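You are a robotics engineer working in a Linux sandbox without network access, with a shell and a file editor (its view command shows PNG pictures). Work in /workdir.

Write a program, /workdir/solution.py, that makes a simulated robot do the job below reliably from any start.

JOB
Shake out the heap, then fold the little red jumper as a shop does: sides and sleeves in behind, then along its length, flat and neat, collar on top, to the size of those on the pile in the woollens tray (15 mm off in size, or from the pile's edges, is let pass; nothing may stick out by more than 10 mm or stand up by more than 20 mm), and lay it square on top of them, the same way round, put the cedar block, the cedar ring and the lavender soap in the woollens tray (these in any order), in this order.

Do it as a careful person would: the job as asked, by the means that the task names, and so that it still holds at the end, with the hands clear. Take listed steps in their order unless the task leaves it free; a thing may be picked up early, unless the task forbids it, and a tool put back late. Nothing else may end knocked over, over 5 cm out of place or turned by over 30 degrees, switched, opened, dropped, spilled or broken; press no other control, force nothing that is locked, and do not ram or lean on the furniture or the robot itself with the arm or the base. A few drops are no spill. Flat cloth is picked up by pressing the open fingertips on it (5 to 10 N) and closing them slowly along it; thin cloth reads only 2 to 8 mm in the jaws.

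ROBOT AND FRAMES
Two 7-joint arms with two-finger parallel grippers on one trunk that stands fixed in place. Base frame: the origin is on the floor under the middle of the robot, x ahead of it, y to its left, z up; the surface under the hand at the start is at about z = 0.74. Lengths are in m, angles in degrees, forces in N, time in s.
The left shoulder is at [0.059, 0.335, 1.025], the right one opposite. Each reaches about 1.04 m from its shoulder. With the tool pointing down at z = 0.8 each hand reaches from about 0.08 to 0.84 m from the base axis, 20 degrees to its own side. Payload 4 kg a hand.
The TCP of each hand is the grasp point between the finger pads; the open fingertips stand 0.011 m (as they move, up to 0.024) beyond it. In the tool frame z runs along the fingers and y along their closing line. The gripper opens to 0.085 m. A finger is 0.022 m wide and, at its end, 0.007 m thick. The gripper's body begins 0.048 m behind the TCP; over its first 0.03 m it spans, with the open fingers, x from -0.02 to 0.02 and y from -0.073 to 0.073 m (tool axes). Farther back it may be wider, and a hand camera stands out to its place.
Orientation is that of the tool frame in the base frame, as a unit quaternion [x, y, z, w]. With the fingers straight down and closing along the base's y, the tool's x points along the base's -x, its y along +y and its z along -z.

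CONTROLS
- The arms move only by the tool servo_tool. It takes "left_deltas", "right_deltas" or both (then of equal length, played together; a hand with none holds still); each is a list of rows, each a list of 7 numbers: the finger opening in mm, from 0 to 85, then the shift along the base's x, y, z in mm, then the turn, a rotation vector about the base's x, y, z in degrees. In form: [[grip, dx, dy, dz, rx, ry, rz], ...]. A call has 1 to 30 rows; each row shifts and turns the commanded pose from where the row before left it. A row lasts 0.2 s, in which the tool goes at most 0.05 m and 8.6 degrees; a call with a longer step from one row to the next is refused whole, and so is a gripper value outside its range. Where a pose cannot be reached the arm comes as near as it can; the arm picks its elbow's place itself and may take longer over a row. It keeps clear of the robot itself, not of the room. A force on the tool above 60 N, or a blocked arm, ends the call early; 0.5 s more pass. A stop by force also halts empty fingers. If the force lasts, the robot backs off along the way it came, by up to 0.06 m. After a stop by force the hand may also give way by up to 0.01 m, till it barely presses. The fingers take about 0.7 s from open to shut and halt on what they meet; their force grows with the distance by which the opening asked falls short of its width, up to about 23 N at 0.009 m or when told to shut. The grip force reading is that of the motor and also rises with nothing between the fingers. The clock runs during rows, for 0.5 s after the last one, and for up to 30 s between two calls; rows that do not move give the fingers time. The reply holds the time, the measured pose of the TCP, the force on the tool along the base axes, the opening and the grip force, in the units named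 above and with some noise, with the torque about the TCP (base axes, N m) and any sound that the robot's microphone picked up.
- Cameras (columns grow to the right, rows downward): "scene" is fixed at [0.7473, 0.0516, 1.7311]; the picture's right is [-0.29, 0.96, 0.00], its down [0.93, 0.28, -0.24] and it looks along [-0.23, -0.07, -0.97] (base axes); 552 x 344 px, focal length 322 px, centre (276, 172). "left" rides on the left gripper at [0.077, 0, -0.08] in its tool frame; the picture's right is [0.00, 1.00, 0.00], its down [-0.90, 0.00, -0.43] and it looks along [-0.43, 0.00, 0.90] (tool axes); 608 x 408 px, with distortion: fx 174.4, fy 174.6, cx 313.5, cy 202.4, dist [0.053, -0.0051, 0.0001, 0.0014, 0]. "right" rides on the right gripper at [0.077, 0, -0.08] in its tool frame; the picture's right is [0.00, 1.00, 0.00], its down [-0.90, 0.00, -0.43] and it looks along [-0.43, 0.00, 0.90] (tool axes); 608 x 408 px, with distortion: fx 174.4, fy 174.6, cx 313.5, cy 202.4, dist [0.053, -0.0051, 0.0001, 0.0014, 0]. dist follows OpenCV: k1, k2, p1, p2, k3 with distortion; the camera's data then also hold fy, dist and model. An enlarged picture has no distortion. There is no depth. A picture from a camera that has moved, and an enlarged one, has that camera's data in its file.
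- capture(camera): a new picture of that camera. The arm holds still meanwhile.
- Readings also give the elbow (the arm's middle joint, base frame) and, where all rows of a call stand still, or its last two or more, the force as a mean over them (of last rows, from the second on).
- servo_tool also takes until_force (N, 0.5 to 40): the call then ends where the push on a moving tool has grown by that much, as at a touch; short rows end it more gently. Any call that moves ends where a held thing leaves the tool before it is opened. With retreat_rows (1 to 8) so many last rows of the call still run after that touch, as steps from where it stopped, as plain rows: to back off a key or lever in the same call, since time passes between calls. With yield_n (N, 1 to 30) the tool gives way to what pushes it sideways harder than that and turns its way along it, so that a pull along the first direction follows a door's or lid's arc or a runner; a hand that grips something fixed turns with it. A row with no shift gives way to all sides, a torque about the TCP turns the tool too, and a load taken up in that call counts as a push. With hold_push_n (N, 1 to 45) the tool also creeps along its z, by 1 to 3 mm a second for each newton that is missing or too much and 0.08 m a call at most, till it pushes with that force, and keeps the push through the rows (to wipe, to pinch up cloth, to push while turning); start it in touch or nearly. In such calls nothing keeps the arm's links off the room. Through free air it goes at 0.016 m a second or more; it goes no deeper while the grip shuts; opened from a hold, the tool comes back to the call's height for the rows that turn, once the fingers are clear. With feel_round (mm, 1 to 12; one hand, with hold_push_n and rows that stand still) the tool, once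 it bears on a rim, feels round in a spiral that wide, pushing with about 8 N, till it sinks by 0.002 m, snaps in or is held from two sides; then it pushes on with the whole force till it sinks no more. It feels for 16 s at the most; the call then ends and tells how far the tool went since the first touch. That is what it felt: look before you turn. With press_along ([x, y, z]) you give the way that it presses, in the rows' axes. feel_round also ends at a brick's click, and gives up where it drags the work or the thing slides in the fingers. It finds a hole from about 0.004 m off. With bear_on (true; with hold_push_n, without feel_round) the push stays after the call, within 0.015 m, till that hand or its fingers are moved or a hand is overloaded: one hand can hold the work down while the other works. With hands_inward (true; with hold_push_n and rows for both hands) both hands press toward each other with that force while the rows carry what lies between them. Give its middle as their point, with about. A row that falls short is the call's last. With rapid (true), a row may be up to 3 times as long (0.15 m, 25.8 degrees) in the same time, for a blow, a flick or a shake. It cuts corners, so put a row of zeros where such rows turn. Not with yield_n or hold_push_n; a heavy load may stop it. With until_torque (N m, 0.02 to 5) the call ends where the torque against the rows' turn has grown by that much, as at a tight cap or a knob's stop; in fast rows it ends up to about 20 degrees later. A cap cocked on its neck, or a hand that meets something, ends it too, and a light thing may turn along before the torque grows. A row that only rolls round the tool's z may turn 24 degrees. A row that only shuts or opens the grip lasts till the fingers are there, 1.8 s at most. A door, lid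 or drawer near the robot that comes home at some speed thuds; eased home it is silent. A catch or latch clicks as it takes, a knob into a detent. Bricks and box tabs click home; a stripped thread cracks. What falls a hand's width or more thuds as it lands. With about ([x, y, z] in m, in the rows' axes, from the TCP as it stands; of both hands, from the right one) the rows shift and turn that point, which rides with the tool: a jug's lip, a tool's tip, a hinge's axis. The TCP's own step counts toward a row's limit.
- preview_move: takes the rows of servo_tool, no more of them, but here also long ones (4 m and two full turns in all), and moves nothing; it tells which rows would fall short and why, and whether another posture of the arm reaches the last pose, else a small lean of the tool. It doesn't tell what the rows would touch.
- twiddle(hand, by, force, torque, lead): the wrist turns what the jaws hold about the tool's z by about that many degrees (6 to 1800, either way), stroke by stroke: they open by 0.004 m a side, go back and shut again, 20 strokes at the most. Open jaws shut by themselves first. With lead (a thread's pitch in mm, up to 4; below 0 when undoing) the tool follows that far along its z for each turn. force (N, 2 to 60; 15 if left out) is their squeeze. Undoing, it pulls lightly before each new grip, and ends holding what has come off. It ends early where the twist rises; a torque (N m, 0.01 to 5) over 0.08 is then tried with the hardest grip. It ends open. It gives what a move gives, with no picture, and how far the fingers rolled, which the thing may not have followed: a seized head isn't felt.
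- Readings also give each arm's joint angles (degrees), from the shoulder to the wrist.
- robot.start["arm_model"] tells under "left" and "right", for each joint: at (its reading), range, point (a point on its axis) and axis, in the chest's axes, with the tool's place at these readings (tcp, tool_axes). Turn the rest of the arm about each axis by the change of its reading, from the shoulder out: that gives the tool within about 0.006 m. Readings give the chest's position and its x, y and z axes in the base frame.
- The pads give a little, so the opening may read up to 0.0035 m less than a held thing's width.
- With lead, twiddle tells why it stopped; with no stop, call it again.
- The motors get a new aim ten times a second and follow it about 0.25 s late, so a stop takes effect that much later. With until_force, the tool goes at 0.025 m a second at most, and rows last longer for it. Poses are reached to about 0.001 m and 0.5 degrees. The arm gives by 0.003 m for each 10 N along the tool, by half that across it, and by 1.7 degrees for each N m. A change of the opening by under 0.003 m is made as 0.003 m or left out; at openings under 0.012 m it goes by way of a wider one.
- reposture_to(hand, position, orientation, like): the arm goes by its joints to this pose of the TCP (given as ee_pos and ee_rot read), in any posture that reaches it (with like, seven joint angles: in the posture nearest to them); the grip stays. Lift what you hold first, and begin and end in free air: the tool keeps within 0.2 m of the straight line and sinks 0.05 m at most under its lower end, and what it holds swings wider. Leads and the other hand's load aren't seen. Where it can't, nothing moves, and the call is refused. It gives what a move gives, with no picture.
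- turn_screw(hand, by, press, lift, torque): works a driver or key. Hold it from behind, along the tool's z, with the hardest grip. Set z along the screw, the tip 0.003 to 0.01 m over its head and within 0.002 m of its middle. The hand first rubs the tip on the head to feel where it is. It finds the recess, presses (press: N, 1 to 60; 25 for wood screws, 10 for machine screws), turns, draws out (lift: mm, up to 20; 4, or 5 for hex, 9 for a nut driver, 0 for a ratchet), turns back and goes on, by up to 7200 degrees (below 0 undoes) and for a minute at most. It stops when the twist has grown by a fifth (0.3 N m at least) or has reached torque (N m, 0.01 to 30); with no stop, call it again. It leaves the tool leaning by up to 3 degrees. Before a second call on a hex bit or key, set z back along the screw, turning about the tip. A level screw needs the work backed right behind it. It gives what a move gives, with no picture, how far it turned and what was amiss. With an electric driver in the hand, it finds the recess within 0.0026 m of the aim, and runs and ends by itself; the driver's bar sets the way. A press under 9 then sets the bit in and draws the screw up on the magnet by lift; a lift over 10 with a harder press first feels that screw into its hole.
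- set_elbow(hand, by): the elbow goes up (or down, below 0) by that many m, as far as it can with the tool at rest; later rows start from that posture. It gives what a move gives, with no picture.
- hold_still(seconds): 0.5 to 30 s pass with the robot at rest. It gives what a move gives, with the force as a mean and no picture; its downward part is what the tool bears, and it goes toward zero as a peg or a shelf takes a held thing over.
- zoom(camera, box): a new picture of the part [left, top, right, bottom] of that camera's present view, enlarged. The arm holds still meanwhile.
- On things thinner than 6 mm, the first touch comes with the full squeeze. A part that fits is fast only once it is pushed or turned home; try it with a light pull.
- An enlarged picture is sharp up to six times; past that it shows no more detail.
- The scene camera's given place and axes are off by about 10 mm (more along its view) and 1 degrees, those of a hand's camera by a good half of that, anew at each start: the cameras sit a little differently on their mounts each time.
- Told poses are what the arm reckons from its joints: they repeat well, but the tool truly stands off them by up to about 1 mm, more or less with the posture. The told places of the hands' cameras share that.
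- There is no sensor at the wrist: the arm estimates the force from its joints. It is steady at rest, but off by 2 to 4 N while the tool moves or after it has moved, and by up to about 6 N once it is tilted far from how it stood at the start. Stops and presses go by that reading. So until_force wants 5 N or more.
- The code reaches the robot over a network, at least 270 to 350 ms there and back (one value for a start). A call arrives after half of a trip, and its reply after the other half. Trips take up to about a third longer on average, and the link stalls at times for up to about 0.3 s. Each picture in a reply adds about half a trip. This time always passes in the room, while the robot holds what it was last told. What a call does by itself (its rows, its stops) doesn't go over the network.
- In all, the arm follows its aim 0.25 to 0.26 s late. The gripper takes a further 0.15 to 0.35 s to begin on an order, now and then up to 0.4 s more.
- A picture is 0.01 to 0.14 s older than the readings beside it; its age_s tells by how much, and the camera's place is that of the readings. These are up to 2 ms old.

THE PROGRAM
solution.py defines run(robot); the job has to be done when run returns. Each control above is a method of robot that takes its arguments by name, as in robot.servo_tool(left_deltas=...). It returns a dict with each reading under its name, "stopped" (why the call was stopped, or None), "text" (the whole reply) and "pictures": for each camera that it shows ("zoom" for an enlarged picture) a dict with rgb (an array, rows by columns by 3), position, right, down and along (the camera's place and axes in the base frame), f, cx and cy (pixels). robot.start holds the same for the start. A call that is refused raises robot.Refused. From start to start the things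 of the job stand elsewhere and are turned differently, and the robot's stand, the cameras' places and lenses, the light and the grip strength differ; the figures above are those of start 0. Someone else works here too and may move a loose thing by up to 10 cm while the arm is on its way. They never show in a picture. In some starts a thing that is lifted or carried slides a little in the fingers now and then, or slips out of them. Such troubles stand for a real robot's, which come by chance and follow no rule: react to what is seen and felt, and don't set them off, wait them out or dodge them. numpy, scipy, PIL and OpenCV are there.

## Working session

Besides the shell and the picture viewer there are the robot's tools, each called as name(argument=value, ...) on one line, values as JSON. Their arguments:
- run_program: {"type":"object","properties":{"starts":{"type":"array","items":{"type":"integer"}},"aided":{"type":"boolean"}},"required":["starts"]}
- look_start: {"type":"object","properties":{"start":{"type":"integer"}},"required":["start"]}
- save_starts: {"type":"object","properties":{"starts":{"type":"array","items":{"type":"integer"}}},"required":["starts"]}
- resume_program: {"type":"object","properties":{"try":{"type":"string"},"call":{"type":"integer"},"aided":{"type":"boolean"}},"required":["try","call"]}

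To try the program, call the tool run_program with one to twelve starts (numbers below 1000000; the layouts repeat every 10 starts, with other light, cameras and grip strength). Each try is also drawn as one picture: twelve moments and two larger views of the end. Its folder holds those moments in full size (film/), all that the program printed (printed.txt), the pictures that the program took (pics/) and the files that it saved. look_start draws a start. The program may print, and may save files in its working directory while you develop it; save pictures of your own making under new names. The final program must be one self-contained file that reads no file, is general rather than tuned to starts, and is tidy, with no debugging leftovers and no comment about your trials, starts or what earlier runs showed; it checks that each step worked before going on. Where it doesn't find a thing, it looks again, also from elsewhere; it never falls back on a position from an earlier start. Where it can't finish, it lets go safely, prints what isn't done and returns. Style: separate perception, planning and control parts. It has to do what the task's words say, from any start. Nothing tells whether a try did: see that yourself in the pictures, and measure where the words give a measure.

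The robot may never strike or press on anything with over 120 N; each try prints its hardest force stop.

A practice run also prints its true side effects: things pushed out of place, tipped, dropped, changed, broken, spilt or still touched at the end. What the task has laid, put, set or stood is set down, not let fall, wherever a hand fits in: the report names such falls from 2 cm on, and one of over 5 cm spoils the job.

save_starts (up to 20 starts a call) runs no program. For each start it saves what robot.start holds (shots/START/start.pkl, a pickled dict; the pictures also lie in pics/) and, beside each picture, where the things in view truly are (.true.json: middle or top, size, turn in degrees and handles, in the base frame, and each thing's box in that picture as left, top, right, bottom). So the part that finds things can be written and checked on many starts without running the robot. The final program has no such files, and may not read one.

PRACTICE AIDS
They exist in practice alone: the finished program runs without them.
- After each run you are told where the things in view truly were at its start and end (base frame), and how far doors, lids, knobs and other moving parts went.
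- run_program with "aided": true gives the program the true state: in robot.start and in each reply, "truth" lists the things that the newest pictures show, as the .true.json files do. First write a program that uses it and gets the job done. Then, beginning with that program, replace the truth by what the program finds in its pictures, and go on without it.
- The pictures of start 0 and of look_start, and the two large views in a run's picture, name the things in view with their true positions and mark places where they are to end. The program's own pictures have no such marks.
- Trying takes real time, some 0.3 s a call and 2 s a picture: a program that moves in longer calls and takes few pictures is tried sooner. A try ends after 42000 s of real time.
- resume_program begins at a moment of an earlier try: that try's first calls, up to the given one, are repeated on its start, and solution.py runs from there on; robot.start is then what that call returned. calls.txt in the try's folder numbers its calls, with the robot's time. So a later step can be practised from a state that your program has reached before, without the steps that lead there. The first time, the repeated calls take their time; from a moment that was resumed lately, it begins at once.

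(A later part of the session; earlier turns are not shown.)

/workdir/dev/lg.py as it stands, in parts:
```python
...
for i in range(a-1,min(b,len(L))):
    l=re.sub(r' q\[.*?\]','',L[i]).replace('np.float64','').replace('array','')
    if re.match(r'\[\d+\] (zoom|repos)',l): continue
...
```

run_program(starts=[200,201,202,203,204,205,206,207,208,209,210,211], aided=false)

```text
start 200: the program ran to its end; ended at 550 s after 282 calls; force stops 0; side effects: none; picture: runs/022_start200/film.png
truly, at the start (base frame, m): little red jumper middle [0.471, -0.312, 0.764], its own corners (two of the hem, then the upper outer ends) [[0.484, -0.216, 0.745], [0.559, -0.398, 0.743], [0.496, -0.355, 0.748], [0.416, -0.318, 0.743]], the middle of its top edge [0.537, -0.288, 0.741], 20% lying open; cedar block middle [0.666, 0.179, 0.75], turned -82.0 degrees; woollens tray top [0.415, 0.075, 0.745], turned -88.0 degrees; cedar ring middle [0.631, -0.098, 0.748], turned 74.0 degrees; lavender soap middle [0.717, -0.227, 0.75], turned -65.0 degrees; folded jumper middle [0.435, 0.045, 0.783], turned -87.0 degrees; folded jumper middle [0.439, 0.053, 0.758], turned -90.0 degrees; woollens tray middle [0.415, 0.075, 0.751], turned -88.0 degrees
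truly, at the end (base frame, m): little red jumper middle [0.412, 0.045, 0.811], its own corners (two of the hem, then the upper outer ends) [[0.373, 0.078, 0.808], [0.352, 0.002, 0.811], [0.472, 0.009, 0.807], [0.487, 0.064, 0.802]], the middle of its top edge [0.513, 0.042, 0.801], 21% lying open; cedar block middle [0.426, 0.172, 0.755], turned -178.0 degrees; cedar ring middle [0.498, 0.171, 0.753], turned 19.0 degrees; lavender soap middle [0.353, 0.167, 0.755], turned -179.0 degrees; folded jumper middle [0.435, 0.045, 0.783], turned -87.0 degrees; woollens tray middle [0.415, 0.075, 0.751], turned -88.0 degrees; folded jumper middle [0.44, 0.053, 0.758], turned -90.0 degrees
attempts 1 undone []

start 201: the program ran to its end; ended at 1388 s after 676 calls; force stops 0; side effects: none; picture: runs/022_start201/film.png
truly, at the start (base frame, m): little red jumper middle [0.471, -0.312, 0.764], its own corners (two of the hem, then the upper outer ends) [[0.484, -0.216, 0.745], [0.559, -0.398, 0.743], [0.495, -0.355, 0.748], [0.416, -0.318, 0.743]], the middle of its top edge [0.537, -0.288, 0.741], 20% lying open; cedar block middle [0.66, 0.085, 0.75], turned -47.0 degrees; woollens tray top [0.418, 0.028, 0.745], turned -94.0 degrees; cedar ring middle [0.698, -0.065, 0.748], turned 66.0 degrees; lavender soap middle [0.693, 0.003, 0.75], turned -81.0 degrees; folded jumper middle [0.435, -0.004, 0.783], turned -92.0 degrees; folded jumper middle [0.444, 0.004, 0.758], turned -95.0 degrees; woollens tray middle [0.418, 0.028, 0.751], turned -94.0 degrees
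truly, at the end (base frame, m): little red jumper middle [0.413, -0.001, 0.81], its own corners (two of the hem, then the upper outer ends) [[0.361, 0.05, 0.817], [0.43, -0.006, 0.801], [0.46, -0.049, 0.804], [0.482, 0.034, 0.809]], the middle of its top edge [0.518, -0.01, 0.804], 23% lying open; cedar block middle [0.51, 0.12, 0.755], turned 177.0 degrees; cedar ring middle [0.436, 0.122, 0.753], turned 5.0 degrees; lavender soap middle [0.365, 0.127, 0.755], turned -93.0 degrees; folded jumper middle [0.436, -0.004, 0.783], turned -92.0 degrees; woollens tray middle [0.418, 0.027, 0.751], turned -94.0 degrees; folded jumper middle [0.444, 0.003, 0.758], turned -95.0 degrees
attempts 4 undone []

start 202: the program ran to its end; ended at 473 s after 246 calls; force stops 0; side effects: none; picture: runs/022_start202/film.png
truly, at the start (base frame, m): little red jumper middle [0.464, -0.331, 0.763], its own corners (two of the hem, then the upper outer ends) [[0.377, -0.37, 0.742], [0.375, -0.301, 0.743], [0.463, -0.256, 0.753], [0.527, -0.364, 0.745]], the middle of its top edge [0.486, -0.276, 0.742], 20% lying open; cedar block middle [0.716, 0.087, 0.75], turned -69.0 degrees; woollens tray top [0.417, 0.051, 0.745], turned -93.0 degrees; cedar ring middle [0.626, -0.067, 0.748], turned 59.0 degrees; lavender soap middle [0.699, -0.082, 0.75], turned -91.0 degrees; folded jumper middle [0.434, 0.019, 0.783], turned -92.0 degrees; folded jumper middle [0.443, 0.027, 0.758], turned -95.0 degrees; woollens tray middle [0.417, 0.051, 0.751], turned -93.0 degrees
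truly, at the end (base frame, m): little red jumper middle [0.413, 0.022, 0.81], its own corners (two of the hem, then the upper outer ends) [[0.365, 0.052, 0.804], [0.379, 0.004, 0.8], [0.474, -0.028, 0.809], [0.478, 0.051, 0.811]], the middle of its top edge [0.512, 0.02, 0.803], 22% lying open; cedar block middle [0.437, 0.143, 0.755], turned 177.0 degrees; cedar ring middle [0.509, 0.14, 0.753], turned 1.0 degrees; lavender soap middle [0.365, 0.15, 0.755], turned 178.0 degrees; folded jumper middle [0.434, 0.019, 0.783], turned -92.0 degrees; woollens tray middle [0.417, 0.051, 0.751], turned -93.0 degrees; folded jumper middle [0.443, 0.027, 0.758], turned -95.0 degrees
attempts 1 undone []

start 203: the program ran to its end; ended at 812 s after 387 calls; force stops 0; side effects: none; picture: runs/022_start203/film.png
truly, at the start (base frame, m): little red jumper middle [0.464, -0.33, 0.763], its own corners (two of the hem, then the upper outer ends) [[0.377, -0.369, 0.742], [0.375, -0.301, 0.743], [0.463, -0.256, 0.753], [0.527, -0.364, 0.745]], the middle of its top edge [0.486, -0.276, 0.742], 20% lying open; cedar block middle [0.713, 0.145, 0.75], turned -75.0 degrees; woollens tray top [0.429, 0.034, 0.745], turned -88.0 degrees; cedar ring middle [0.747, -0.148, 0.748], turned 127.0 degrees; lavender soap middle [0.632, -0.105, 0.75], turned -85.0 degrees; folded jumper middle [0.449, 0.005, 0.783], turned -87.0 degrees; folded jumper middle [0.453, 0.013, 0.758], turned -90.0 degrees; woollens tray middle [0.429, 0.034, 0.751], turned -88.0 degrees
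truly, at the end (base frame, m): little red jumper middle [0.428, 0.004, 0.811], its own corners (two of the hem, then the upper outer ends) [[0.371, 0.057, 0.814], [0.397, 0.006, 0.801], [0.495, -0.019, 0.805], [0.492, 0.037, 0.813]], the middle of its top edge [0.534, 0.011, 0.802], 22% lying open; cedar block middle [0.44, 0.133, 0.755], turned -178.0 degrees; cedar ring middle [0.512, 0.132, 0.753], turned 56.0 degrees; lavender soap middle [0.369, 0.131, 0.755], turned -178.0 degrees; folded jumper middle [0.449, 0.005, 0.783], turned -87.0 degrees; woollens tray middle [0.429, 0.034, 0.751], turned -88.0 degrees; folded jumper middle [0.453, 0.013, 0.758], turned -90.0 degrees
attempts 1 undone []

start 204: the program ran to its end; ended at 512 s after 266 calls; force stops 0; side effects: none; picture: runs/022_start204/film.png
truly, at the start (base frame, m): little red jumper middle [0.464, -0.33, 0.763], its own corners (two of the hem, then the upper outer ends) [[0.377, -0.369, 0.742], [0.375, -0.301, 0.743], [0.463, -0.256, 0.753], [0.527, -0.364, 0.745]], the middle of its top edge [0.486, -0.276, 0.742], 20% lying open; cedar block middle [0.733, 0.167, 0.75], turned -85.0 degrees; woollens tray top [0.412, 0.092, 0.745], turned -91.0 degrees; cedar ring middle [0.624, 0.024, 0.748], turned 102.0 degrees; lavender soap middle [0.7, -0.191, 0.75], turned -79.0 degrees; folded jumper middle [0.43, 0.061, 0.783], turned -89.0 degrees; folded jumper middle [0.437, 0.069, 0.758], turned -92.0 degrees; woollens tray middle [0.412, 0.092, 0.751], turned -91.0 degrees
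truly, at the end (base frame, m): little red jumper middle [0.407, 0.064, 0.811], its own corners (two of the hem, then the upper outer ends) [[0.349, 0.093, 0.814], [0.379, 0.07, 0.808], [0.471, 0.019, 0.816], [0.482, 0.102, 0.814]], the middle of its top edge [0.513, 0.062, 0.8], 22% lying open; cedar block middle [0.426, 0.187, 0.755], turned 180.0 degrees; cedar ring middle [0.498, 0.186, 0.753], turned 40.0 degrees; lavender soap middle [0.354, 0.188, 0.755], turned -180.0 degrees; folded jumper middle [0.431, 0.061, 0.783], turned -89.0 degrees; woollens tray middle [0.412, 0.092, 0.751], turned -91.0 degrees; folded jumper middle [0.437, 0.069, 0.758], turned -92.0 degrees
attempts 1 undone []

start 205: the simulator could not run this start; take another

start 206: the program ran to its end; ended at 599 s after 318 calls; force stops 0; side effects: none; picture: runs/022_start206/film.png
truly, at the start (base frame, m): little red jumper middle [0.459, -0.317, 0.764], its own corners (two of the hem, then the upper outer ends) [[0.446, -0.414, 0.745], [0.371, -0.232, 0.743], [0.435, -0.275, 0.748], [0.514, -0.312, 0.743]], the middle of its top edge [0.393, -0.341, 0.741], 20% lying open; cedar block middle [0.639, 0.174, 0.75], turned -99.0 degrees; woollens tray top [0.429, 0.065, 0.745], turned -85.0 degrees; cedar ring middle [0.694, 0.072, 0.748], turned 86.0 degrees; lavender soap middle [0.692, -0.176, 0.75], turned -76.0 degrees; folded jumper middle [0.451, 0.037, 0.783], turned -84.0 degrees; folded jumper middle [0.453, 0.049, 0.758], turned -86.0 degrees; woollens tray middle [0.429, 0.065, 0.751], turned -85.0 degrees
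truly, at the end (base frame, m): little red jumper middle [0.43, 0.038, 0.811], its own corners (two of the hem, then the upper outer ends) [[0.38, 0.085, 0.823], [0.404, 0.039, 0.809], [0.488, 0.018, 0.813], [0.493, 0.097, 0.818]], the middle of its top edge [0.531, 0.043, 0.807], 22% lying open; cedar block middle [0.506, 0.17, 0.755], turned -175.0 degrees; cedar ring middle [0.435, 0.163, 0.753], turned 23.0 degrees; lavender soap middle [0.363, 0.158, 0.755], turned -175.0 degrees; folded jumper middle [0.451, 0.037, 0.783], turned -84.0 degrees; woollens tray middle [0.429, 0.065, 0.751], turned -85.0 degrees; folded jumper middle [0.453, 0.049, 0.758], turned -86.0 degrees
attempts 1 undone []

start 207: the program ran to its end; ended at 876 s after 425 calls; force stops 0; side effects: none; picture: runs/022_start207/film.png
truly, at the start (base frame, m): little red jumper middle [0.464, -0.331, 0.763], its own corners (two of the hem, then the upper outer ends) [[0.377, -0.37, 0.742], [0.375, -0.301, 0.743], [0.463, -0.256, 0.753], [0.527, -0.364, 0.745]], the middle of its top edge [0.486, -0.276, 0.742], 20% lying open; cedar block middle [0.706, -0.055, 0.75], turned -114.0 degrees; woollens tray top [0.442, 0.087, 0.745], turned -93.0 degrees; cedar ring middle [0.68, 0.065, 0.748], turned 74.0 degrees; lavender soap middle [0.741, -0.141, 0.75], turned -107.0 degrees; folded jumper middle [0.459, 0.055, 0.783], turned -92.0 degrees; woollens tray middle [0.442, 0.087, 0.751], turned -93.0 degrees; folded jumper middle [0.468, 0.063, 0.758], turned -95.0 degrees
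truly, at the end (base frame, m): little red jumper middle [0.436, 0.053, 0.81], its own corners (two of the hem, then the upper outer ends) [[0.412, 0.068, 0.8], [0.376, 0.022, 0.817], [0.509, 0.012, 0.804], [0.512, 0.075, 0.803]], the middle of its top edge [0.54, 0.05, 0.8], 23% lying open; cedar block middle [0.459, 0.179, 0.755], turned 178.0 degrees; cedar ring middle [0.531, 0.176, 0.753], turned 5.0 degrees; lavender soap middle [0.387, 0.184, 0.755], turned -93.0 degrees; folded jumper middle [0.459, 0.055, 0.783], turned -92.0 degrees; woollens tray middle [0.442, 0.087, 0.751], turned -93.0 degrees; folded jumper middle [0.468, 0.063, 0.758], turned -95.0 degrees
attempts 2 undone []

start 208: the program ran to its end; ended at 680 s after 330 calls; force stops 0; side effects: none; picture: runs/022_start208/film.png
truly, at the start (base frame, m): little red jumper middle [0.459, -0.317, 0.764], its own corners (two of the hem, then the upper outer ends) [[0.446, -0.414, 0.745], [0.371, -0.232, 0.743], [0.435, -0.275, 0.748], [0.514, -0.312, 0.743]], the middle of its top edge [0.393, -0.341, 0.741], 20% lying open; cedar block middle [0.69, 0.035, 0.75], turned -121.0 degrees; woollens tray top [0.418, 0.036, 0.745], turned -89.0 degrees; cedar ring middle [0.648, -0.092, 0.748], turned 117.0 degrees; lavender soap middle [0.737, -0.231, 0.75], turned -110.0 degrees; folded jumper middle [0.438, 0.006, 0.783], turned -87.0 degrees; folded jumper middle [0.443, 0.015, 0.758], turned -90.0 degrees; woollens tray middle [0.418, 0.036, 0.751], turned -89.0 degrees
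truly, at the end (base frame, m): little red jumper middle [0.412, 0.005, 0.81], its own corners (two of the hem, then the upper outer ends) [[0.368, 0.063, 0.805], [0.392, 0.007, 0.81], [0.478, -0.043, 0.806], [0.481, 0.046, 0.814]], the middle of its top edge [0.515, 0.011, 0.813], 23% lying open; cedar block middle [0.428, 0.133, 0.755], turned -178.0 degrees; cedar ring middle [0.5, 0.134, 0.753], turned 64.0 degrees; lavender soap middle [0.356, 0.131, 0.755], turned -178.0 degrees; folded jumper middle [0.438, 0.006, 0.783], turned -87.0 degrees; woollens tray middle [0.418, 0.036, 0.751], turned -89.0 degrees; folded jumper middle [0.443, 0.014, 0.758], turned -90.0 degrees
truly, parts that move: light switch rocker turns from -7 (shut) to 7 (open) degrees: 7 at the start, 7 to 7 on the way, 7 at the end
attempts 1 undone []

start 209: the program ran to its end; ended at 544 s after 283 calls; force stops 0; side effects: none; picture: runs/022_start209/film.png
truly, at the start (base frame, m): little red jumper middle [0.471, -0.312, 0.764], its own corners (two of the hem, then the upper outer ends) [[0.484, -0.216, 0.745], [0.559, -0.398, 0.743], [0.496, -0.355, 0.748], [0.416, -0.318, 0.743]], the middle of its top edge [0.537, -0.288, 0.741], 20% lying open; cedar block middle [0.661, 0.156, 0.75], turned -52.0 degrees; woollens tray top [0.422, 0.082, 0.745], turned -83.0 degrees; cedar ring middle [0.654, -0.016, 0.748], turned 75.0 degrees; lavender soap middle [0.697, -0.087, 0.75], turned -78.0 degrees; folded jumper middle [0.445, 0.054, 0.783], turned -82.0 degrees; folded jumper middle [0.447, 0.069, 0.758], turned -85.0 degrees; woollens tray middle [0.422, 0.082, 0.751], turned -83.0 degrees
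truly, at the end (base frame, m): little red jumper middle [0.424, 0.05, 0.811], its own corners (two of the hem, then the upper outer ends) [[0.37, 0.051, 0.805], [0.375, -0.001, 0.821], [0.499, 0.024, 0.816], [0.5, 0.083, 0.801]], the middle of its top edge [0.526, 0.067, 0.801], 22% lying open; cedar block middle [0.424, 0.178, 0.755], turned -173.0 degrees; cedar ring middle [0.496, 0.188, 0.753], turned 25.0 degrees; lavender soap middle [0.352, 0.168, 0.755], turned -175.0 degrees; folded jumper middle [0.445, 0.054, 0.783], turned -82.0 degrees; woollens tray middle [0.422, 0.082, 0.751], turned -83.0 degrees; folded jumper middle [0.447, 0.069, 0.758], turned -85.0 degrees
attempts 1 undone []

start 210: the program ran to its end; ended at 1205 s after 606 calls; force stops 0; side effects: none; picture: runs/022_start210/film.png
truly, at the start (base frame, m): little red jumper middle [0.471, -0.312, 0.764], its own corners (two of the hem, then the upper outer ends) [[0.484, -0.216, 0.745], [0.559, -0.398, 0.743], [0.496, -0.355, 0.748], [0.416, -0.318, 0.743]], the middle of its top edge [0.537, -0.288, 0.741], 20% lying open; cedar block middle [0.666, 0.179, 0.75], turned -82.0 degrees; woollens tray top [0.415, 0.075, 0.745], turned -88.0 degrees; cedar ring middle [0.631, -0.098, 0.748], turned 74.0 degrees; lavender soap middle [0.717, -0.227, 0.75], turned -65.0 degrees; folded jumper middle [0.435, 0.045, 0.783], turned -87.0 degrees; folded jumper middle [0.439, 0.053, 0.758], turned -90.0 degrees; woollens tray middle [0.415, 0.075, 0.751], turned -88.0 degrees
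truly, at the end (base frame, m): little red jumper middle [0.418, 0.044, 0.81], its own corners (two of the hem, then the upper outer ends) [[0.386, 0.069, 0.809], [0.383, -0.015, 0.821], [0.488, 0.007, 0.811], [0.491, 0.078, 0.802]], the middle of its top edge [0.515, 0.052, 0.803], 23% lying open; cedar block middle [0.499, 0.174, 0.755], turned -178.0 degrees; cedar ring middle [0.354, 0.168, 0.753], turned 19.0 degrees; lavender soap middle [0.427, 0.168, 0.755], turned -178.0 degrees; folded jumper middle [0.435, 0.045, 0.783], turned -87.0 degrees; woollens tray middle [0.415, 0.075, 0.751], turned -88.0 degrees; folded jumper middle [0.439, 0.053, 0.758], turned -90.0 degrees
attempts 3 undone []

start 211: the program ran to its end; ended at 1297 s after 629 calls; force stops 0; side effects: none; picture: runs/022_start211/film.png
truly, at the start (base frame, m): little red jumper middle [0.471, -0.312, 0.764], its own corners (two of the hem, then the upper outer ends) [[0.484, -0.216, 0.745], [0.559, -0.398, 0.743], [0.496, -0.355, 0.748], [0.416, -0.318, 0.743]], the middle of its top edge [0.537, -0.288, 0.741], 20% lying open; cedar block middle [0.66, 0.085, 0.75], turned -47.0 degrees; woollens tray top [0.418, 0.028, 0.745], turned -93.0 degrees; cedar ring middle [0.698, -0.065, 0.748], turned 66.0 degrees; lavender soap middle [0.693, 0.004, 0.75], turned -81.0 degrees; folded jumper middle [0.435, -0.004, 0.783], turned -92.0 degrees; folded jumper middle [0.444, 0.004, 0.758], turned -95.0 degrees; woollens tray middle [0.418, 0.028, 0.751], turned -93.0 degrees
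truly, at the end (base frame, m): little red jumper middle [0.425, -0.004, 0.809], its own corners (two of the hem, then the upper outer ends) [[0.363, 0.023, 0.804], [0.495, 0.022, 0.805], [0.483, -0.057, 0.801], [0.495, 0.031, 0.811]], the middle of its top edge [0.527, -0.003, 0.804], 23% lying open; cedar block middle [0.508, 0.116, 0.755], turned 177.0 degrees; cedar ring middle [0.436, 0.121, 0.753], turned 5.0 degrees; lavender soap middle [0.365, 0.126, 0.755], turned -93.0 degrees; folded jumper middle [0.436, -0.004, 0.783], turned -92.0 degrees; woollens tray middle [0.418, 0.028, 0.751], turned -93.0 degrees; folded jumper middle [0.444, 0.003, 0.758], turned -95.0 degrees
attempts 3 undone []
```

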